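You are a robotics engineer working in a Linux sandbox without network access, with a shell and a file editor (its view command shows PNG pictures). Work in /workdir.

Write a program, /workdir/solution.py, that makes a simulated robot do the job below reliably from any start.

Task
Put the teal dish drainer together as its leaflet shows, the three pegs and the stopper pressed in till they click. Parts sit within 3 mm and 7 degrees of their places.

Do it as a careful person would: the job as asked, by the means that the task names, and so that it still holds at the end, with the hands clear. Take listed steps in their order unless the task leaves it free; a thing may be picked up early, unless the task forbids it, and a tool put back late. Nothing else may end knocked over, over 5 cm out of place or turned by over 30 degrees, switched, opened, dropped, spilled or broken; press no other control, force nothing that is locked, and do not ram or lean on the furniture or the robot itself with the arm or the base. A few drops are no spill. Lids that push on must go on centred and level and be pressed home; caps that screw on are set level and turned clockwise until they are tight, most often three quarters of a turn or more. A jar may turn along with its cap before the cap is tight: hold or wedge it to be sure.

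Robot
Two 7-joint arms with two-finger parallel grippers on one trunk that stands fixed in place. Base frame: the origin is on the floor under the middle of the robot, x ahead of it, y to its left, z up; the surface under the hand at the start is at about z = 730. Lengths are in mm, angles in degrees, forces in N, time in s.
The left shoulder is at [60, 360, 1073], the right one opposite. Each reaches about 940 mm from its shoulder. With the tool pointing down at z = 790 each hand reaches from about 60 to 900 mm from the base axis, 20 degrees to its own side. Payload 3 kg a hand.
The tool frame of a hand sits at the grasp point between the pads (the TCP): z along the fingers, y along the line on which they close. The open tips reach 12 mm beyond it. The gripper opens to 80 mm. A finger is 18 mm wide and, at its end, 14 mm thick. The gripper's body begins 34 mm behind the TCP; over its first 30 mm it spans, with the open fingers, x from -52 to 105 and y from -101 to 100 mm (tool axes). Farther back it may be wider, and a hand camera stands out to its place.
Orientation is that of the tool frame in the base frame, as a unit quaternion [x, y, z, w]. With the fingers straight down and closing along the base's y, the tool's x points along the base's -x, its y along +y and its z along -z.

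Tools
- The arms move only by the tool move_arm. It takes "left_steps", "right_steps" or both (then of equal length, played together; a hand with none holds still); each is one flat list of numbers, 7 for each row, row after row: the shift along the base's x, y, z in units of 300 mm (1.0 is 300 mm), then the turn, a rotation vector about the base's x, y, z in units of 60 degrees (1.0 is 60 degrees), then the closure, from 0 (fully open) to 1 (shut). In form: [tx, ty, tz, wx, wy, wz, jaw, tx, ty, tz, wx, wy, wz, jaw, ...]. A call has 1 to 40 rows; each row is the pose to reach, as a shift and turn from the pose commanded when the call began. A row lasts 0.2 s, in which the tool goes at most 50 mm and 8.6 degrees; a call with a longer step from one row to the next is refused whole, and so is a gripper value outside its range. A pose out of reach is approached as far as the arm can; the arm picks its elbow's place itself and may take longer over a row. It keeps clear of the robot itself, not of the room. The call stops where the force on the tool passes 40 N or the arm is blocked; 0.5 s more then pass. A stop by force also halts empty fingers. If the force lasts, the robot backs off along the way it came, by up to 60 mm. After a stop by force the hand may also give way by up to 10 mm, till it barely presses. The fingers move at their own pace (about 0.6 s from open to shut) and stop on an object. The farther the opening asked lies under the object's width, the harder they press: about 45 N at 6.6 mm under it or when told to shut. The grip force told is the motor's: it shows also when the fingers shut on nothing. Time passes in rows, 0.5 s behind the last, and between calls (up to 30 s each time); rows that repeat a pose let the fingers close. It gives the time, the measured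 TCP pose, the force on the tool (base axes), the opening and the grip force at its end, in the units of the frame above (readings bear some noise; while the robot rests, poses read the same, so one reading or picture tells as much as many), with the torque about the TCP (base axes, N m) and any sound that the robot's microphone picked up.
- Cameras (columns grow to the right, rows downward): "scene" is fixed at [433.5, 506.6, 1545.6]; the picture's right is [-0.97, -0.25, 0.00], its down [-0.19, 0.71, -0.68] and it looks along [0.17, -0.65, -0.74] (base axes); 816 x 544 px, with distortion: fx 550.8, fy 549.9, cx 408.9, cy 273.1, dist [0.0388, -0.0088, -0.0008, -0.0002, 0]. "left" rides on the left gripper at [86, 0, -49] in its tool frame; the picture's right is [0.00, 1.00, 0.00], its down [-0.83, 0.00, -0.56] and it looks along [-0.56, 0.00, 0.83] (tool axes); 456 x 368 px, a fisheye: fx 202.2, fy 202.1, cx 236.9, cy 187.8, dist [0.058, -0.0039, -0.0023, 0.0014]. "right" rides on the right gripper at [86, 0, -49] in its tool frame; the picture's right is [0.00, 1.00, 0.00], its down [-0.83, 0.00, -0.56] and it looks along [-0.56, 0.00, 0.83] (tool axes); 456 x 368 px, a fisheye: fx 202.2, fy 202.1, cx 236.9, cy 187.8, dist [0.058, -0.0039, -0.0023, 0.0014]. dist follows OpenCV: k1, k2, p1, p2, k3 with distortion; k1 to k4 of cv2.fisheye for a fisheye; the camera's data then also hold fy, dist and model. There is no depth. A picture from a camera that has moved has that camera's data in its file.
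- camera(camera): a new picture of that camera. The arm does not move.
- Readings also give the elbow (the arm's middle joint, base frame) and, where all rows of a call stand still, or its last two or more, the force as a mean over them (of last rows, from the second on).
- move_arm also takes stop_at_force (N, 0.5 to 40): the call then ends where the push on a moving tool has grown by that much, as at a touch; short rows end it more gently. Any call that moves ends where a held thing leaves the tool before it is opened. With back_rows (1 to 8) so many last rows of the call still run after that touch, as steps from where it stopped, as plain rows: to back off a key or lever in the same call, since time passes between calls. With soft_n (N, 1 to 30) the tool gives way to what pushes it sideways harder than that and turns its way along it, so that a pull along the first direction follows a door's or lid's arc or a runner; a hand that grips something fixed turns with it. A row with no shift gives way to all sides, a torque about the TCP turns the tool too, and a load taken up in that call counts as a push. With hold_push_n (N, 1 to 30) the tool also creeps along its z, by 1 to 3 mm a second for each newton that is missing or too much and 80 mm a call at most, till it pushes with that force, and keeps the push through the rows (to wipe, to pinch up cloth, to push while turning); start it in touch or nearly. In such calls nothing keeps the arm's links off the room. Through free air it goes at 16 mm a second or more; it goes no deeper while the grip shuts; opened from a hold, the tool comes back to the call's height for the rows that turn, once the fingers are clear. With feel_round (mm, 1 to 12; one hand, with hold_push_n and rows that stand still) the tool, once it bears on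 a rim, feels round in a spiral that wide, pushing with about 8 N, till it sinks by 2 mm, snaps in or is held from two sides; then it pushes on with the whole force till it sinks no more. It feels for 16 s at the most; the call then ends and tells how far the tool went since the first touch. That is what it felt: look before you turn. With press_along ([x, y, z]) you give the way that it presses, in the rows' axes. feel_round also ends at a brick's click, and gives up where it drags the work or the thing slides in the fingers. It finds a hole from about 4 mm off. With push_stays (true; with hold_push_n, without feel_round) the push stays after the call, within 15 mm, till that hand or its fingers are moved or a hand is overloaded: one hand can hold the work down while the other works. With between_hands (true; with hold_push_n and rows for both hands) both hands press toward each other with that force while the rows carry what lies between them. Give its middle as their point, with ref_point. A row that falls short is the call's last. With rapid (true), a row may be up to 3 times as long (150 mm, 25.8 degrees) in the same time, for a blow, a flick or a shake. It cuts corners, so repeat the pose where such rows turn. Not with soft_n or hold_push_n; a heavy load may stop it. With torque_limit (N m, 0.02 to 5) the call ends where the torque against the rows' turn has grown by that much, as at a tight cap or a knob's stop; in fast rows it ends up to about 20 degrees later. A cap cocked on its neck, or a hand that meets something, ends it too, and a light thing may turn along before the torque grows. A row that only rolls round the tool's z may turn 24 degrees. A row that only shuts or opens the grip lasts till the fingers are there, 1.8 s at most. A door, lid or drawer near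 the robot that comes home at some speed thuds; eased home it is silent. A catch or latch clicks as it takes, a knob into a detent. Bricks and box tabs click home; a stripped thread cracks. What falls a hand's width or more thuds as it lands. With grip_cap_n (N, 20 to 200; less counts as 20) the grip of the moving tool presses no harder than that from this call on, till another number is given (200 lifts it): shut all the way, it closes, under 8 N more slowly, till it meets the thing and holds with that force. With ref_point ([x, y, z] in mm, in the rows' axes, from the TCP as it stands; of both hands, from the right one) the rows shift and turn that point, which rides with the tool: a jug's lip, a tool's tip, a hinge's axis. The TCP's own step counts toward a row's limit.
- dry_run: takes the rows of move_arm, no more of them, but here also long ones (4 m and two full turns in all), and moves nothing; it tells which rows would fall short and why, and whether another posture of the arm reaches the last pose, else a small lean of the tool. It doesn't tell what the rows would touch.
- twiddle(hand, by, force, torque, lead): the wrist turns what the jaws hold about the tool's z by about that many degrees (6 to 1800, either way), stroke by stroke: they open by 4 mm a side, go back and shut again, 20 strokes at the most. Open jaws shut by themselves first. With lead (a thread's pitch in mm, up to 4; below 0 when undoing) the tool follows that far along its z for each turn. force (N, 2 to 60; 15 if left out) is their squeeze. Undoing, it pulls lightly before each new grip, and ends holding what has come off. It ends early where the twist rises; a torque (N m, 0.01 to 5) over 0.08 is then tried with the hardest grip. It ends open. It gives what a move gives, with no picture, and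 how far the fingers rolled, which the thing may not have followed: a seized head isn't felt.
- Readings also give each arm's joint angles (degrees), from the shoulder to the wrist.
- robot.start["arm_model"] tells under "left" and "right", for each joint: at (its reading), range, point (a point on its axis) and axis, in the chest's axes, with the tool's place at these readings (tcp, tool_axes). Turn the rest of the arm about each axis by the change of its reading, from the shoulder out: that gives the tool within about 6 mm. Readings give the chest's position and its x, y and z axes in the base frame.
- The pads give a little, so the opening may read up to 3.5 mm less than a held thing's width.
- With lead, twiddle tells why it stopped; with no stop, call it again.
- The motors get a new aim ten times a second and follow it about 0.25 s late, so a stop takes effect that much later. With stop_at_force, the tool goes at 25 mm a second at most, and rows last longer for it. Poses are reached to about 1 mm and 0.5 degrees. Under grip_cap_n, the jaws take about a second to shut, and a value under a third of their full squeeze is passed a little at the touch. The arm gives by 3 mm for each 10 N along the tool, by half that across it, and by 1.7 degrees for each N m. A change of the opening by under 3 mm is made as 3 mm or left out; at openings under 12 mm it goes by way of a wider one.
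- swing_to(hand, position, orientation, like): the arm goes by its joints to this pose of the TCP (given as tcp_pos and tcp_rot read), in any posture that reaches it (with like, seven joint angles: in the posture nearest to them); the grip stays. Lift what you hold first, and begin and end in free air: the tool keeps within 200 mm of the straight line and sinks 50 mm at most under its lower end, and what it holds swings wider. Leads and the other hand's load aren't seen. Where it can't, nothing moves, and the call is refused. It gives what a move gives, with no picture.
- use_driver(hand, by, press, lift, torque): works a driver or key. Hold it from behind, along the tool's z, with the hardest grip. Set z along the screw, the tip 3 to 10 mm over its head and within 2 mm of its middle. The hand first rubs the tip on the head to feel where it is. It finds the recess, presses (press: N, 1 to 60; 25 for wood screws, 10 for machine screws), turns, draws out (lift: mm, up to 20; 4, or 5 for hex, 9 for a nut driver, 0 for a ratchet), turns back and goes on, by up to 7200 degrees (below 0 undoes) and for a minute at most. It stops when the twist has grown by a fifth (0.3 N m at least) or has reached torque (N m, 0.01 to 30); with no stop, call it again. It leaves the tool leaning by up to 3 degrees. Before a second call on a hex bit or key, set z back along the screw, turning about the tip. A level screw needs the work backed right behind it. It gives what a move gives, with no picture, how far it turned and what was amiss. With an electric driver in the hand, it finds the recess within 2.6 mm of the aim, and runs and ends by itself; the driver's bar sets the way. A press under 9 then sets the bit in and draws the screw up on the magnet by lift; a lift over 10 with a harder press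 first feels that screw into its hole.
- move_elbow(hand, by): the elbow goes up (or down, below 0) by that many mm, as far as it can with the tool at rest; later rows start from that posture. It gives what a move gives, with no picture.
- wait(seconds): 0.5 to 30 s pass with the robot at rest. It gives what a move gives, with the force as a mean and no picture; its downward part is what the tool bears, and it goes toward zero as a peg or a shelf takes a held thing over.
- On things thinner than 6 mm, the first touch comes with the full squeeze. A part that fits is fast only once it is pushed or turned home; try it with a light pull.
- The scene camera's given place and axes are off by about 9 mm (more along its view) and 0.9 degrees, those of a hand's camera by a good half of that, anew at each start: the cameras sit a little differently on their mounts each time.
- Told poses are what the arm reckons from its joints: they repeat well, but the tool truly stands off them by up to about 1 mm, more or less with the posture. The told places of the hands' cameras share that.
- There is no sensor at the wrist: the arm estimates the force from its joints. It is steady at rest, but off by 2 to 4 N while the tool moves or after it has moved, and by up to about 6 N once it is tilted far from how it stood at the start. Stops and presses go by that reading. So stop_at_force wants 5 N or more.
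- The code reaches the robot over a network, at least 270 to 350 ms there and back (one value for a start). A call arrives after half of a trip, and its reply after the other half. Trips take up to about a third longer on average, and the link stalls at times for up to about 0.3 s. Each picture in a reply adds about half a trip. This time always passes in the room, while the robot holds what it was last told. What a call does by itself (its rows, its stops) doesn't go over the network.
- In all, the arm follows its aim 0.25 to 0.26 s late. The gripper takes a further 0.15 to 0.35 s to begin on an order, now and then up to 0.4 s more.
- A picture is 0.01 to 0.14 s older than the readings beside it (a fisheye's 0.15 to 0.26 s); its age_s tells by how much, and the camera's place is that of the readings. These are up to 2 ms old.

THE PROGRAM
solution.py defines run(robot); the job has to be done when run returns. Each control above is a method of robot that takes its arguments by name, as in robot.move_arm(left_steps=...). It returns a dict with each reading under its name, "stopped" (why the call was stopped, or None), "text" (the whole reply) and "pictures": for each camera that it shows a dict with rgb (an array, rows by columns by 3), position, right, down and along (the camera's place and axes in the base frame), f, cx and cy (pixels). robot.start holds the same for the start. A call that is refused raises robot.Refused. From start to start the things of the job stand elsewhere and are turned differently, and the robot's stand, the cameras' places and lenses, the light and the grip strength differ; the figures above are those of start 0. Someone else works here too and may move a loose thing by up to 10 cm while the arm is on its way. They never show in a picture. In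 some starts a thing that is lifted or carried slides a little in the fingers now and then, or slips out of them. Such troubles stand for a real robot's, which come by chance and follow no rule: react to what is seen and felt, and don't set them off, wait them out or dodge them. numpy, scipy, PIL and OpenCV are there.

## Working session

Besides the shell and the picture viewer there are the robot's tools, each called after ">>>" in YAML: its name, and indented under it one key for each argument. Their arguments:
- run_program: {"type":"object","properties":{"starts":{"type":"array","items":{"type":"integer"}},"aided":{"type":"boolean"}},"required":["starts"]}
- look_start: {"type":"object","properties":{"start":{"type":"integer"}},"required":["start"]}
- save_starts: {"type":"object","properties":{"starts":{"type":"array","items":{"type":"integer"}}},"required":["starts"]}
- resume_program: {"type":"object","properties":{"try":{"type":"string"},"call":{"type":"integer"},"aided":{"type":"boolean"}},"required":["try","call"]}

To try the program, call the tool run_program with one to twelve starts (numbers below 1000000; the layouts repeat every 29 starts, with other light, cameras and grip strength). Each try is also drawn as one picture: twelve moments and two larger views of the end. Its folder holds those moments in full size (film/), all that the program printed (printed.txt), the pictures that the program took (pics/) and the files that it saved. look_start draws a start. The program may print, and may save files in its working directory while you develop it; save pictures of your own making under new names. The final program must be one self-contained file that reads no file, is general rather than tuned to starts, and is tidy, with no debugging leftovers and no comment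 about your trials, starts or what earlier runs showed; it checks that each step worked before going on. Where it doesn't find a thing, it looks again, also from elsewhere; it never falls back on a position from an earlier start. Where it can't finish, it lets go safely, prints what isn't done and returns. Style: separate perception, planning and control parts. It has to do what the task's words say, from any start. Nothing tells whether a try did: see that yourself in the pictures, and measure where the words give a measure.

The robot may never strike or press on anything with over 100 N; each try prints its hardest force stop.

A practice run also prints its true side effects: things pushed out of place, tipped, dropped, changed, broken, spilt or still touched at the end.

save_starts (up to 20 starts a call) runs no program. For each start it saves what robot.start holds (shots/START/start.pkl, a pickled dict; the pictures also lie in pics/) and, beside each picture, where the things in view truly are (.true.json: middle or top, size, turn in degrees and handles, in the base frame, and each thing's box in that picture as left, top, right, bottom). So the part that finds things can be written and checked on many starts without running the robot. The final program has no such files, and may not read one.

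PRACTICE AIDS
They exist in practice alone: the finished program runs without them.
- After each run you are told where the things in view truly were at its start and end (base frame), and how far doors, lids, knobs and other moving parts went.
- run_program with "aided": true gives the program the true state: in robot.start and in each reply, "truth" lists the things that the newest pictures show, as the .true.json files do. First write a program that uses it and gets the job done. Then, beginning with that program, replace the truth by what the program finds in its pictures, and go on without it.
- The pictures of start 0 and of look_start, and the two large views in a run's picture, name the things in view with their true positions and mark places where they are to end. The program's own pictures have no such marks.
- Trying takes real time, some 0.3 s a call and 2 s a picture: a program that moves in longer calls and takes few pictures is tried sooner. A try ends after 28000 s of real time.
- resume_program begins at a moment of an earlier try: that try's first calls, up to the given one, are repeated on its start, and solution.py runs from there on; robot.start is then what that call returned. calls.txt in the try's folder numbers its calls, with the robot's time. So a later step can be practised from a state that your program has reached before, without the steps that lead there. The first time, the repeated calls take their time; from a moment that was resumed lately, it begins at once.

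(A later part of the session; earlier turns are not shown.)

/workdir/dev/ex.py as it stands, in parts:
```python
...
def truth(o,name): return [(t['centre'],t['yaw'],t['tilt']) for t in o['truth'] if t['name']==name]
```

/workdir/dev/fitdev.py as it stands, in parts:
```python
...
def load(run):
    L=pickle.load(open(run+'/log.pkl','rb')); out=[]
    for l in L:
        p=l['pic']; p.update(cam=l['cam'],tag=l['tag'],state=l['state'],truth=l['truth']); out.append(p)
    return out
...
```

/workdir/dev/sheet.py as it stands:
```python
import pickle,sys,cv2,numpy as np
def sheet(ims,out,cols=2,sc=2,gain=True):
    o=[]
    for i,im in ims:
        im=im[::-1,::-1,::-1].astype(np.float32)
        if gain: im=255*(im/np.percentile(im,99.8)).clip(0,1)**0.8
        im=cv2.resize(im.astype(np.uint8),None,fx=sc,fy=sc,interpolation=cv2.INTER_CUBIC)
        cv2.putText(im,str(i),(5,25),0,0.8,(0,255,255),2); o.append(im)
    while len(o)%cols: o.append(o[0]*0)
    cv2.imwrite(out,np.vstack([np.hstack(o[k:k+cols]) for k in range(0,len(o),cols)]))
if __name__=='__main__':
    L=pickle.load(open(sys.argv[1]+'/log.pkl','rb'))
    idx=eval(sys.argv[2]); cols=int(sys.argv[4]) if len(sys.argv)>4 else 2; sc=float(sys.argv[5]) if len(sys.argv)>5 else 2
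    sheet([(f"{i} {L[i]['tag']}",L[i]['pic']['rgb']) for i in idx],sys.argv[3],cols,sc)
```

>>> run_program:
  starts: [100,101,102,103,104,105,106,107,108,109]
  aided: true

```text
start 100: the program ran to its end; ended at 76 s after 47 calls; force stops 0; side effects: none; picture: runs/008_start100/film.png
truly, at the start (base frame, mm): drainer base middle [651.0, -32.0, 740.0], turned -87.0 degrees; bamboo rail middle [452.0, 55.0, 739.0], turned 92.0 degrees; bamboo rail middle [850.0, 277.0, 739.0], turned -92.0 degrees; plate divider middle [521.0, 263.0, 778.0], turned -86.0 degrees; plate divider middle [561.0, 265.0, 778.0], turned -86.0 degrees; plate divider middle [601.0, 268.0, 778.0], turned -86.0 degrees; plate divider middle [641.0, 271.0, 778.0], turned -86.0 degrees; plate divider middle [681.0, 274.0, 778.0], turned -86.0 degrees; cutlery cup middle [642.0, -294.0, 772.0], turned 129.0 degrees; cup partition middle [771.0, -296.0, 786.0], turned -75.0 degrees; brush pot middle [469.0, -389.0, 760.0], turned 11.0 degrees; glass peg middle [799.0, -122.0, 783.0], turned -87.0 degrees; glass peg middle [802.0, -167.0, 783.0], turned -87.0 degrees; glass peg middle [805.0, -212.0, 783.0], turned -87.0 degrees; drain stopper middle [789.0, -383.0, 739.0], turned -23.0 degrees; divider block middle [601.0, 268.0, 741.0], turned -86.0 degrees
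truly, at the end (base frame, mm): drainer base middle [651.0, -32.0, 740.0], turned -87.0 degrees; bamboo rail middle [452.0, 55.0, 739.0], turned 92.0 degrees; bamboo rail middle [850.0, 277.0, 739.0], turned -92.0 degrees; plate divider middle [521.0, 263.0, 778.0], turned -86.0 degrees; plate divider middle [561.0, 265.0, 778.0], turned -86.0 degrees; plate divider middle [601.0, 268.0, 778.0], turned -86.0 degrees; plate divider middle [641.0, 271.0, 778.0], turned -86.0 degrees; plate divider middle [681.0, 274.0, 778.0], turned -86.0 degrees; cutlery cup middle [642.0, -294.0, 772.0], turned 129.0 degrees; cup partition middle [771.0, -296.0, 786.0], turned -75.0 degrees; brush pot middle [469.0, -389.0, 760.0], turned 11.0 degrees; glass peg middle [799.0, -122.0, 783.0], turned -87.0 degrees; glass peg middle [802.0, -167.0, 783.0], turned -87.0 degrees; glass peg middle [805.0, -212.0, 783.0], turned -87.0 degrees; drain stopper middle [789.0, -383.0, 739.0], turned -23.0 degrees; valve cover middle [570.0, -505.0, 749.0], turned -90.0 degrees
62.90638589859009

start 101: the program ran to its end; ended at 76 s after 47 calls; force stops 0; side effects: none; picture: runs/008_start101/film.png
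truly, at the start (base frame, mm): drainer base middle [607.0, 25.0, 740.0], turned -178.0 degrees; bamboo rail middle [878.0, 237.0, 739.0], turned -87.0 degrees; bamboo rail middle [884.0, -58.0, 739.0], turned -77.0 degrees; plate divider middle [662.0, 288.0, 778.0], turned -120.0 degrees; plate divider middle [697.0, 268.0, 778.0], turned -120.0 degrees; plate divider middle [731.0, 248.0, 778.0], turned -120.0 degrees; plate divider middle [766.0, 228.0, 778.0], turned -120.0 degrees; plate divider middle [801.0, 208.0, 778.0], turned -120.0 degrees; cutlery cup middle [666.0, -178.0, 772.0], turned 131.0 degrees; cup partition middle [715.0, -361.0, 786.0], turned -99.0 degrees; brush pot middle [788.0, -350.0, 760.0], turned 79.0 degrees; glass peg middle [808.0, -95.0, 783.0], turned -95.0 degrees; glass peg middle [803.0, -140.0, 783.0], turned -95.0 degrees; glass peg middle [799.0, -185.0, 783.0], turned -95.0 degrees; drain stopper middle [452.0, -150.0, 739.0], turned 21.0 degrees; slotted block middle [715.0, -361.0, 743.0], turned -99.0 degrees
truly, at the end (base frame, mm): drainer base middle [607.0, 25.0, 740.0], turned -178.0 degrees; bamboo rail middle [878.0, 237.0, 739.0], turned -87.0 degrees; bamboo rail middle [884.0, -58.0, 739.0], turned -77.0 degrees; plate divider middle [662.0, 288.0, 778.0], turned -120.0 degrees; plate divider middle [697.0, 268.0, 778.0], turned -120.0 degrees; plate divider middle [731.0, 248.0, 778.0], turned -120.0 degrees; plate divider middle [766.0, 228.0, 778.0], turned -120.0 degrees; plate divider middle [801.0, 208.0, 778.0], turned -120.0 degrees; cutlery cup middle [666.0, -178.0, 772.0], turned 131.0 degrees; cup partition middle [715.0, -361.0, 786.0], turned -99.0 degrees; brush pot middle [788.0,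 -350.0, 760.0], turned 79.0 degrees; glass peg middle [808.0, -95.0, 783.0], turned -95.0 degrees; glass peg middle [803.0, -140.0, 783.0], turned -95.0 degrees; glass peg middle [799.0, -185.0, 783.0], turned -95.0 degrees; drain stopper middle [452.0, -150.0, 739.0], turned 21.0 degrees; valve cover middle [620.0, -505.0, 749.0], turned -90.0 degrees
63.79697060585022

start 102: the program ran to its end; ended at 79 s after 47 calls; force stops 0; side effects: none; picture: runs/008_start102/film.png
truly, at the start (base frame, mm): drainer base middle [475.0, 77.0, 740.0], turned -29.0 degrees; bamboo rail middle [772.0, 148.0, 739.0], turned 103.0 degrees; bamboo rail middle [847.0, 235.0, 739.0], turned -89.0 degrees; plate divider middle [626.0, 336.0, 778.0], turned -89.0 degrees; plate divider middle [666.0, 336.0, 778.0], turned -89.0 degrees; plate divider middle [706.0, 337.0, 778.0], turned -89.0 degrees; plate divider middle [746.0, 337.0, 778.0], turned -89.0 degrees; plate divider middle [786.0, 338.0, 778.0], turned -89.0 degrees; cutlery cup middle [597.0, -257.0, 772.0], turned 110.0 degrees; cup partition middle [691.0, -178.0, 786.0], turned -99.0 degrees; brush pot middle [708.0, -262.0, 760.0], turned -161.0 degrees; glass peg middle [830.0, 21.0, 783.0], turned -92.0 degrees; glass peg middle [828.0, -24.0, 783.0], turned -92.0 degrees; glass peg middle [826.0, -69.0, 783.0], turned -92.0 degrees; drain stopper middle [788.0, -205.0, 739.0], turned 135.0 degrees; slotted block middle [691.0, -178.0, 743.0], turned -99.0 degrees
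truly, at the end (base frame, mm): drainer base middle [475.0, 77.0, 740.0], turned -29.0 degrees; bamboo rail middle [772.0, 148.0, 739.0], turned 103.0 degrees; bamboo rail middle [847.0, 235.0, 739.0], turned -89.0 degrees; plate divider middle [626.0, 336.0, 778.0], turned -89.0 degrees; plate divider middle [666.0, 336.0, 778.0], turned -89.0 degrees; plate divider middle [706.0, 337.0, 778.0], turned -89.0 degrees; plate divider middle [746.0, 337.0, 778.0], turned -89.0 degrees; plate divider middle [786.0, 338.0, 778.0], turned -89.0 degrees; cutlery cup middle [597.0, -257.0, 772.0], turned 110.0 degrees; cup partition middle [691.0, -178.0, 786.0], turned -99.0 degrees; brush pot middle [708.0, -262.0, 760.0], turned -161.0 degrees; glass peg middle [830.0, 21.0, 783.0], turned -92.0 degrees; glass peg middle [828.0, -24.0, 783.0], turned -92.0 degrees; glass peg middle [826.0, -69.0, 783.0], turned -92.0 degrees; drain stopper middle [788.0, -205.0, 739.0], turned 135.0 degrees; valve cover middle [570.0, -405.0, 749.0], turned -90.0 degrees
61.32752013206482

start 103: the program ran to its end; ended at 76 s after 47 calls; force stops 0; side effects: none; picture: runs/008_start103/film.png
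truly, at the start (base frame, mm): drainer base middle [529.0, -32.0, 740.0], turned 171.0 degrees; bamboo rail middle [773.0, 61.0, 739.0], turned -85.0 degrees; bamboo rail middle [843.0, 37.0, 739.0], turned -85.0 degrees; plate divider middle [460.0, 226.0, 778.0], turned -75.0 degrees; plate divider middle [499.0, 237.0, 778.0], turned -75.0 degrees; plate divider middle [537.0, 248.0, 778.0], turned -75.0 degrees; plate divider middle [576.0, 258.0, 778.0], turned -75.0 degrees; plate divider middle [615.0, 269.0, 778.0], turned -75.0 degrees; cutlery cup middle [635.0, -296.0, 772.0], turned 16.0 degrees; cup partition middle [809.0, -309.0, 786.0], turned -110.0 degrees; brush pot middle [708.0, -399.0, 760.0], turned 8.0 degrees; glass peg middle [801.0, -125.0, 783.0], turned -107.0 degrees; glass peg middle [788.0, -168.0, 783.0], turned -107.0 degrees; glass peg middle [775.0, -211.0, 783.0], turned -107.0 degrees; drain stopper middle [793.0, -66.0, 739.0], turned 154.0 degrees; divider block middle [537.0, 248.0, 741.0], turned -75.0 degrees
truly, at the end (base frame, mm): drainer base middle [529.0, -32.0, 740.0], turned 171.0 degrees; bamboo rail middle [773.0, 61.0, 739.0], turned -85.0 degrees; bamboo rail middle [843.0, 37.0, 739.0], turned -85.0 degrees; plate divider middle [460.0, 226.0, 778.0], turned -75.0 degrees; plate divider middle [499.0, 237.0, 778.0], turned -75.0 degrees; plate divider middle [537.0, 248.0, 778.0], turned -75.0 degrees; plate divider middle [576.0, 258.0, 778.0], turned -75.0 degrees; plate divider middle [615.0, 269.0, 778.0], turned -75.0 degrees; cutlery cup middle [635.0, -296.0, 772.0], turned 16.0 degrees; cup partition middle [809.0, -309.0, 786.0], turned -110.0 degrees; brush pot middle [708.0, -399.0, 760.0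], turned 8.0 degrees; glass peg middle [801.0, -125.0, 783.0], turned -107.0 degrees; glass peg middle [788.0, -168.0, 783.0], turned -107.0 degrees; glass peg middle [775.0, -211.0, 783.0], turned -107.0 degrees; drain stopper middle [793.0, -66.0, 739.0], turned 154.0 degrees; valve cover middle [570.0, -505.0, 749.0], turned -90.0 degrees
55.607975244522095

start 104: the program ran to its end; ended at 76 s after 47 calls; force stops 0; side effects: none; picture: runs/008_start104/film.png
truly, at the start (base frame, mm): drainer base middle [622.0, -24.0, 740.0], turned -104.0 degrees; bamboo rail middle [804.0, 53.0, 739.0], turned -92.0 degrees; bamboo rail middle [842.0, 30.0, 739.0], turned -90.0 degrees; plate divider middle [600.0, 224.0, 778.0], turned -77.0 degrees; plate divider middle [639.0, 233.0, 778.0], turned -77.0 degrees; plate divider middle [678.0, 243.0, 778.0], turned -77.0 degrees; plate divider middle [717.0, 252.0, 778.0], turned -77.0 degrees; plate divider middle [756.0, 261.0, 778.0], turned -77.0 degrees; cutlery cup middle [619.0, -273.0, 772.0], turned -14.0 degrees; cup partition middle [740.0, -321.0, 786.0], turned -73.0 degrees; brush pot middle [822.0, -315.0, 760.0], turned -11.0 degrees; glass peg middle [801.0, -152.0, 783.0], turned -91.0 degrees; glass peg middle [800.0, -197.0, 783.0], turned -91.0 degrees; glass peg middle [800.0, -242.0, 783.0], turned -91.0 degrees; drain stopper middle [411.0, -236.0, 739.0], turned 130.0 degrees; divider block middle [678.0, 243.0, 741.0], turned -77.0 degrees
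truly, at the end (base frame, mm): drainer base middle [622.0, -24.0, 740.0], turned -104.0 degrees; bamboo rail middle [804.0, 53.0, 739.0], turned -92.0 degrees; bamboo rail middle [842.0, 30.0, 739.0], turned -90.0 degrees; plate divider middle [600.0, 224.0, 778.0], turned -77.0 degrees; plate divider middle [639.0, 233.0, 778.0], turned -77.0 degrees; plate divider middle [678.0, 243.0, 778.0], turned -77.0 degrees; plate divider middle [717.0, 252.0, 778.0], turned -77.0 degrees; plate divider middle [756.0, 261.0, 778.0], turned -77.0 degrees; cutlery cup middle [619.0, -273.0, 772.0], turned -14.0 degrees; cup partition middle [740.0, -321.0, 786.0], turned -73.0 degrees; brush pot middle [822.0, -315.0, 760.0], turned -11.0 degrees; glass peg middle [801.0, -152.0, 783.0], turned -91.0 degrees; glass peg middle [800.0, -197.0, 783.0], turned -91.0 degrees; glass peg middle [800.0, -242.0, 783.0], turned -91.0 degrees; drain stopper middle [411.0, -236.0, 739.0], turned 130.0 degrees; valve cover middle [570.0, -505.0, 749.0], turned -90.0 degrees
60.02756953239441

start 105: the program ran to its end; ended at 79 s after 47 calls; force stops 0; side effects: none; picture: runs/008_start105/film.png
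truly, at the start (base frame, mm): drainer base middle [556.0, -128.0, 740.0], turned 173.0 degrees; bamboo rail middle [793.0, 58.0, 739.0], turned 94.0 degrees; bamboo rail middle [846.0, -68.0, 739.0], turned -88.0 degrees; plate divider middle [510.0, 112.0, 778.0], turned -103.0 degrees; plate divider middle [549.0, 103.0, 778.0], turned -103.0 degrees; plate divider middle [588.0, 94.0, 778.0], turned -103.0 degrees; plate divider middle [627.0, 85.0, 778.0], turned -103.0 degrees; plate divider middle [666.0, 76.0, 778.0], turned -103.0 degrees; cutlery cup middle [457.0, -338.0, 772.0], turned -169.0 degrees; cup partition middle [751.0, -372.0, 786.0], turned -81.0 degrees; brush pot middle [618.0, -328.0, 760.0], turned 176.0 degrees; glass peg middle [782.0, -205.0, 783.0], turned -60.0 degrees; glass peg middle [805.0, -244.0, 783.0], turned -60.0 degrees; glass peg middle [827.0, -283.0, 783.0], turned -60.0 degrees; drain stopper middle [678.0, -374.0, 739.0], turned -24.0 degrees; divider block middle [588.0, 94.0, 741.0], turned -103.0 degrees
truly, at the end (base frame, mm): drainer base middle [556.0, -128.0, 740.0], turned 173.0 degrees; bamboo rail middle [793.0, 58.0, 739.0], turned 94.0 degrees; bamboo rail middle [846.0, -68.0, 739.0], turned -88.0 degrees; plate divider middle [510.0, 112.0, 778.0], turned -103.0 degrees; plate divider middle [549.0, 103.0, 778.0], turned -103.0 degrees; plate divider middle [588.0, 94.0, 778.0], turned -103.0 degrees; plate divider middle [627.0, 85.0, 778.0], turned -103.0 degrees; plate divider middle [666.0, 76.0, 778.0], turned -103.0 degrees; cutlery cup middle [457.0, -338.0, 772.0], turned -169.0 degrees; cup partition middle [751.0, -372.0, 786.0], turned -81.0 degrees; brush pot middle [618.0, -328.0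, 760.0], turned 176.0 degrees; glass peg middle [782.0, -205.0, 783.0], turned -60.0 degrees; glass peg middle [805.0, -244.0, 783.0], turned -60.0 degrees; glass peg middle [827.0, -283.0, 783.0], turned -60.0 degrees; drain stopper middle [678.0, -374.0, 739.0], turned -24.0 degrees; valve cover middle [570.0, -555.0, 749.0], turned -90.0 degrees
63.834633350372314

start 106: the program ran to its end; ended at 76 s after 47 calls; force stops 0; side effects: none; picture: runs/008_start106/film.png
truly, at the start (base frame, mm): drainer base middle [595.0, -71.0, 740.0], turned -176.0 degrees; bamboo rail middle [804.0, 51.0, 739.0], turned -90.0 degrees; bamboo rail middle [842.0, 30.0, 739.0], turned -90.0 degrees; plate divider middle [504.0, 217.0, 778.0], turned -126.0 degrees; plate divider middle [536.0, 193.0, 778.0], turned -126.0 degrees; plate divider middle [569.0, 170.0, 778.0], turned -126.0 degrees; plate divider middle [601.0, 146.0, 778.0], turned -126.0 degrees; plate divider middle [633.0, 123.0, 778.0], turned -126.0 degrees; cutlery cup middle [635.0, -402.0, 772.0], turned -9.0 degrees; cup partition middle [729.0, -258.0, 786.0], turned -82.0 degrees; brush pot middle [583.0, -298.0, 760.0], turned 52.0 degrees; glass peg middle [816.0, -101.0, 783.0], turned -80.0 degrees; glass peg middle [823.0, -145.0, 783.0], turned -80.0 degrees; glass peg middle [831.0, -190.0, 783.0], turned -80.0 degrees; drain stopper middle [774.0, -372.0, 739.0], turned -177.0 degrees; divider block middle [569.0, 170.0, 741.0], turned -126.0 degrees
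truly, at the end (base frame, mm): drainer base middle [595.0, -71.0, 740.0], turned -176.0 degrees; bamboo rail middle [804.0, 51.0, 739.0], turned -90.0 degrees; bamboo rail middle [842.0, 30.0, 739.0], turned -90.0 degrees; plate divider middle [504.0, 217.0, 778.0], turned -126.0 degrees; plate divider middle [536.0, 193.0, 778.0], turned -126.0 degrees; plate divider middle [569.0, 170.0, 778.0], turned -126.0 degrees; plate divider middle [601.0, 146.0, 778.0], turned -126.0 degrees; plate divider middle [633.0, 123.0, 778.0], turned -126.0 degrees; cutlery cup middle [635.0, -402.0, 772.0], turned -9.0 degrees; cup partition middle [729.0, -258.0, 786.0], turned -82.0 degrees; brush pot middle [583.0, -298.0, 760.0], turned 52.0 degrees; glass peg middle [816.0, -101.0, 783.0], turned -80.0 degrees; glass peg middle [823.0, -145.0, 783.0], turned -80.0 degrees; glass peg middle [831.0, -190.0, 783.0], turned -80.0 degrees; drain stopper middle [774.0, -372.0, 739.0], turned -177.0 degrees; valve cover middle [570.0, -505.0, 749.0], turned -90.0 degrees
60.495816469192505

start 107: the program ran to its end; ended at 78 s after 47 calls; force stops 0; side effects: none; picture: runs/008_start107/film.png
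truly, at the start (base frame, mm): drainer base middle [655.0, 4.0, 740.0], turned -90.0 degrees; bamboo rail middle [798.0, 58.0, 739.0], turned -90.0 degrees; bamboo rail middle [836.0, 73.0, 739.0], turned -89.0 degrees; plate divider middle [684.0, 263.0, 778.0], turned -85.0 degrees; plate divider middle [723.0, 266.0, 778.0], turned -85.0 degrees; plate divider middle [763.0, 270.0, 778.0], turned -85.0 degrees; plate divider middle [803.0, 273.0, 778.0], turned -85.0 degrees; plate divider middle [843.0, 277.0, 778.0], turned -85.0 degrees; cutlery cup middle [470.0, 3.0, 772.0], turned 97.0 degrees; cup partition middle [680.0, -223.0, 786.0], turned -96.0 degrees; brush pot middle [470.0, -101.0, 760.0], turned 145.0 degrees; glass peg middle [843.0, -88.0, 783.0], turned -101.0 degrees; glass peg middle [834.0, -132.0, 783.0], turned -101.0 degrees; glass peg middle [825.0, -177.0, 783.0], turned -101.0 degrees; drain stopper middle [549.0, -188.0, 739.0], turned 152.0 degrees; slotted block middle [680.0, -223.0, 743.0], turned -96.0 degrees
truly, at the end (base frame, mm): drainer base middle [655.0, 4.0, 740.0], turned -90.0 degrees; bamboo rail middle [798.0, 58.0, 739.0], turned -90.0 degrees; bamboo rail middle [836.0, 73.0, 739.0], turned -89.0 degrees; plate divider middle [684.0, 263.0, 778.0], turned -85.0 degrees; plate divider middle [723.0, 266.0, 778.0], turned -85.0 degrees; plate divider middle [763.0, 270.0, 778.0], turned -85.0 degrees; plate divider middle [803.0, 273.0, 778.0], turned -85.0 degrees; plate divider middle [843.0, 277.0, 778.0], turned -85.0 degrees; cutlery cup middle [470.0, 3.0, 772.0], turned 97.0 degrees; cup partition middle [680.0, -223.0, 786.0], turned -96.0 degrees; brush pot middle [470.0, -101.0, 760.0], turned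 145.0 degrees; glass peg middle [843.0, -88.0, 783.0], turned -101.0 degrees; glass peg middle [834.0, -132.0, 783.0], turned -101.0 degrees; glass peg middle [825.0, -177.0, 783.0], turned -101.0 degrees; drain stopper middle [549.0, -188.0, 739.0], turned 152.0 degrees; valve cover middle [570.0, -455.0, 749.0], turned -90.0 degrees
56.241387367248535

start 108: the program ran to its end; ended at 74 s after 47 calls; force stops 0; side effects: none; picture: runs/008_start108/film.png
truly, at the start (base frame, mm): drainer base middle [585.0, 13.0, 740.0], turned 1.0 degrees; bamboo rail middle [896.0, 338.0, 739.0], turned -89.0 degrees; bamboo rail middle [847.0, 73.0, 739.0], turned -58.0 degrees; plate divider middle [632.0, 271.0, 778.0], turned -76.0 degrees; plate divider middle [671.0, 281.0, 778.0], turned -76.0 degrees; plate divider middle [709.0, 290.0, 778.0], turned -76.0 degrees; plate divider middle [748.0, 300.0, 778.0], turned -76.0 degrees; plate divider middle [787.0, 309.0, 778.0], turned -76.0 degrees; cutlery cup middle [562.0, -217.0, 772.0], turned -118.0 degrees; cup partition middle [694.0, -220.0, 786.0], turned -53.0 degrees; brush pot middle [885.0, -291.0, 760.0], turned 125.0 degrees; glass peg middle [786.0, -79.0, 783.0], turned -78.0 degrees; glass peg middle [795.0, -123.0, 783.0], turned -78.0 degrees; glass peg middle [805.0, -167.0, 783.0], turned -78.0 degrees; drain stopper middle [702.0, -317.0, 739.0], turned -143.0 degrees; slotted block middle [694.0, -220.0, 743.0], turned -53.0 degrees
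truly, at the end (base frame, mm): drainer base middle [585.0, 13.0, 740.0], turned 1.0 degrees; bamboo rail middle [896.0, 338.0, 739.0], turned -89.0 degrees; bamboo rail middle [847.0, 73.0, 739.0], turned -58.0 degrees; plate divider middle [632.0, 271.0, 778.0], turned -76.0 degrees; plate divider middle [671.0, 281.0, 778.0], turned -76.0 degrees; plate divider middle [709.0, 290.0, 778.0], turned -76.0 degrees; plate divider middle [748.0, 300.0, 778.0], turned -76.0 degrees; plate divider middle [787.0, 309.0, 778.0], turned -76.0 degrees; cutlery cup middle [562.0, -217.0, 772.0], turned -118.0 degrees; cup partition middle [694.0, -220.0, 786.0], turned -53.0 degrees; brush pot middle [885.0, -291.0, 760.0], turned 125.0 degrees; glass peg middle [786.0, -79.0, 783.0], turned -78.0 degrees; glass peg middle [795.0, -123.0, 783.0], turned -78.0 degrees; glass peg middle [805.0, -167.0, 783.0], turned -78.0 degrees; drain stopper middle [702.0, -317.0, 739.0], turned -143.0 degrees; valve cover middle [620.0, -455.0, 749.0], turned -90.0 degrees
57.000526666641235

start 109: the program ran to its end; ended at 78 s after 47 calls; force stops 0; side effects: none; picture: runs/008_start109/film.png
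truly, at the start (base frame, mm): drainer base middle [625.0, -36.0, 740.0], turned -87.0 degrees; bamboo rail middle [778.0, 65.0, 739.0], turned -84.0 degrees; bamboo rail middle [838.0, 55.0, 739.0], turned 81.0 degrees; plate divider middle [455.0, 208.0, 778.0], turned -77.0 degrees; plate divider middle [494.0, 217.0, 778.0], turned -77.0 degrees; plate divider middle [533.0, 225.0, 778.0], turned -77.0 degrees; plate divider middle [572.0, 234.0, 778.0], turned -77.0 degrees; plate divider middle [611.0, 243.0, 778.0], turned -77.0 degrees; cutlery cup middle [501.0, -320.0, 772.0], turned -170.0 degrees; cup partition middle [711.0, -331.0, 786.0], turned -92.0 degrees; brush pot middle [675.0, -423.0, 760.0], turned -169.0 degrees; glass peg middle [843.0, -142.0, 783.0], turned -93.0 degrees; glass peg middle [840.0, -187.0, 783.0], turned -93.0 degrees; glass peg middle [838.0, -231.0, 783.0], turned -93.0 degrees; drain stopper middle [731.0, -237.0, 739.0], turned -102.0 degrees; slotted block middle [711.0, -331.0, 743.0], turned -92.0 degrees
truly, at the end (base frame, mm): drainer base middle [625.0, -36.0, 740.0], turned -87.0 degrees; bamboo rail middle [778.0, 65.0, 739.0], turned -84.0 degrees; bamboo rail middle [838.0, 55.0, 739.0], turned 81.0 degrees; plate divider middle [455.0, 208.0, 778.0], turned -77.0 degrees; plate divider middle [494.0, 217.0, 778.0], turned -77.0 degrees; plate divider middle [533.0, 225.0, 778.0], turned -77.0 degrees; plate divider middle [572.0, 234.0, 778.0], turned -77.0 degrees; plate divider middle [611.0, 243.0, 778.0], turned -77.0 degrees; cutlery cup middle [501.0, -320.0, 772.0], turned -170.0 degrees; cup partition middle [711.0, -331.0, 786.0], turned -92.0 degrees; brush pot middle [675.0, -423.0, 760.0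], turned -169.0 degrees; glass peg middle [843.0, -142.0, 783.0], turned -93.0 degrees; glass peg middle [840.0, -187.0, 783.0], turned -93.0 degrees; glass peg middle [838.0, -231.0, 783.0], turned -93.0 degrees; drain stopper middle [731.0, -237.0, 739.0], turned -102.0 degrees; valve cover middle [570.0, -505.0, 749.0], turned -90.0 degrees
58.85011053085327
```

```bash
cd /workdir
tail -3 runs/008_start100/moves.txt | cut -c1-900; python3 - <<'E'
import pickle
for s in range(100,110):
    L=pickle.load(open(f'runs/008_start{s}/log.pkl','rb')); th={}
    for l in L:
        for t in l['truth']: th[(t['name'],tuple(t['centre']))]=t
    print(s,[(t['name'],t['centre'],t['yaw'],t['size']) for t in th.values() if 'leaf' in t['name']], sorted({t['name'] for t in th.values()}) if s==100 else '')
    if s in(100,107): print([(t['name'],t['centre'],t['size']) for t in th.values() if t['centre'][1]<-400 or 'block' in t['name']])
E
python3 dev/sheet.py runs/008_start107 '[0,1,2,3,4,5,6,7,8,9,11,12]' v/b.png 4 1
```

```text
{'stopped': None, 'text': 'left hand would fall short: row 2 (row 2: the arm is stretched; short by 102.0 mm and 0.0 degrees; no clear posture reaches the last pose from here)', 'left hand would fall short': 'row 2 (row 2: the arm is stretched; short by 102.0 mm and 0.0 degrees; no clear posture reaches the last pose from here)', 'truth': [{'name': 'drainer base', 'centre': [651.0, -32.0, 740.0], 'size': [300.0, 210.0, 21.0], 'yaw': -87.0, 'tilt': 0, 'foot_top_z': [730.0, 751.0]}, {'name': 'bamboo rail', 'centre': [452.0, 55.0, 739.0], 'size': [172.0, 20.0, 18.0], 'yaw': 92.0, 'tilt': 0, 'foot_top_z': [730.0, 748.0]}, {'name': 'bamboo rail', 'centre': [850.0, 277.0, 739.0], 'size': [172.0, 20.0, 18.0], 'yaw': -92.0, 'tilt': 0, 'foot_top_z': [730.0, 748.0]},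 {'name': 'plate divider', 'centre': [521.0, 263.0, 778.0], 'size': [104.0, 6.0, 83.0], 'yaw': -86.0, 'tilt': 0, 'foot_top_z': [737.0
{'stopped': None, 'text': 'every row is in reach', 'every row is in reach': '', 'truth': [{'name': 'drainer base', 'centre': [651.0, -32.0, 740.0], 'size': [300.0, 210.0, 21.0], 'yaw': -87.0, 'tilt': 0, 'foot_top_z': [730.0, 751.0]}, {'name': 'bamboo rail', 'centre': [452.0, 55.0, 739.0], 'size': [172.0, 20.0, 18.0], 'yaw': 92.0, 'tilt': 0, 'foot_top_z': [730.0, 748.0]}, {'name': 'bamboo rail', 'centre': [850.0, 277.0, 739.0], 'size': [172.0, 20.0, 18.0], 'yaw': -92.0, 'tilt': 0, 'foot_top_z': [730.0, 748.0]}, {'name': 'plate divider', 'centre': [521.0, 263.0, 778.0], 'size': [104.0, 6.0, 83.0], 'yaw': -86.0, 'tilt': 0, 'foot_top_z': [737.0, 820.0]}, {'name': 'plate divider', 'centre': [561.0, 265.0, 778.0], 'size': [104.0, 6.0, 83.0], 'yaw': -86.0, 'tilt': 0, 'foot_top_z': [737.0, 820.0]}, {'name': 'plate divider', 'centre': [601.0, 268.0, 778.0], 'size': [104.0, 6.0, 83.0], 'yaw': -86.
{'stopped': None, 'text': 'every row is in reach', 'every row is in reach': '', 'truth': [{'name': 'drainer base', 'centre': [651.0, -32.0, 740.0], 'size': [300.0, 210.0, 21.0], 'yaw': -87.0, 'tilt': 0, 'foot_top_z': [730.0, 751.0]}, {'name': 'bamboo rail', 'centre': [452.0, 55.0, 739.0], 'size': [172.0, 20.0, 18.0], 'yaw': 92.0, 'tilt': 0, 'foot_top_z': [730.0, 748.0]}, {'name': 'bamboo rail', 'centre': [850.0, 277.0, 739.0], 'size': [172.0, 20.0, 18.0], 'yaw': -92.0, 'tilt': 0, 'foot_top_z': [730.0, 748.0]}, {'name': 'plate divider', 'centre': [521.0, 263.0, 778.0], 'size': [104.0, 6.0, 83.0], 'yaw': -86.0, 'tilt': 0, 'foot_top_z': [737.0, 820.0]}, {'name': 'plate divider', 'centre': [561.0, 265.0, 778.0], 'size': [104.0, 6.0, 83.0], 'yaw': -86.0, 'tilt':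 0, 'foot_top_z': [737.0, 820.0]}, {'name': 'plate divider', 'centre': [601.0, 268.0, 778.0], 'size': [104.0, 6.0, 83.0], 'yaw': -86.
100 [('drainer leaflet', [948.0, -79.0, 863.0], -88.0, [420.0, 193.0, 265.0])] ['bamboo rail', 'brush pot', 'cup partition', 'cutlery cup', 'divider block', 'drain stopper', 'drainer base', 'drainer leaflet', 'glass peg', 'peg block', 'plate divider', 'slotted block', 'valve cover']
[('slotted block', [771.0, -296.0, 743.0], [66.0, 44.0, 26.0]), ('valve cover', [570.0, -505.0, 749.0], [45.0, 45.0, 38.0]), ('divider block', [601.0, 268.0, 741.0], [116.0, 190.0, 22.0]), ('peg block', [802.0, -167.0, 740.0], [124.0, 36.0, 20.0])]
101 [] 
102 [] 
103 [('drainer leaflet', [979.0, -30.0, 863.0], -90.0, [420.0, 193.0, 265.0])] 
104 [('drainer leaflet', [968.0, -45.0, 863.0], -90.0, [420.0, 193.0, 265.0])] 
105 [('drainer leaflet', [975.0, -61.0, 863.0], -89.0, [420.0, 193.0, 265.0])] 
106 [('drainer leaflet', [978.0, -39.0, 863.0], -89.0, [420.0, 193.0, 265.0])] 
107 [('drainer leaflet', [979.0, 20.0, 863.0], -90.0, [420.0, 193.0, 265.0])] 
[('slotted block', [680.0, -223.0, 743.0], [66.0, 44.0, 26.0]), ('valve cover', [570.0, -455.0, 749.0], [45.0, 45.0, 38.0]), ('hot valve', [805.0, -460.0, 763.0], [28.0, 24.0, 51.0]), ('peg block', [834.0, -132.0, 740.0], [124.0, 36.0, 20.0]), ('divider block', [763.0, 270.0, 741.0], [116.0, 190.0, 22.0])]
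108 [('drainer leaflet', [1029.0, 20.0, 863.0], -90.0, [420.0, 193.0, 265.0])] 
109 [('drainer leaflet', [979.0, -30.0, 863.0], -90.0, [420.0, 193.0, 265.0])] 
```

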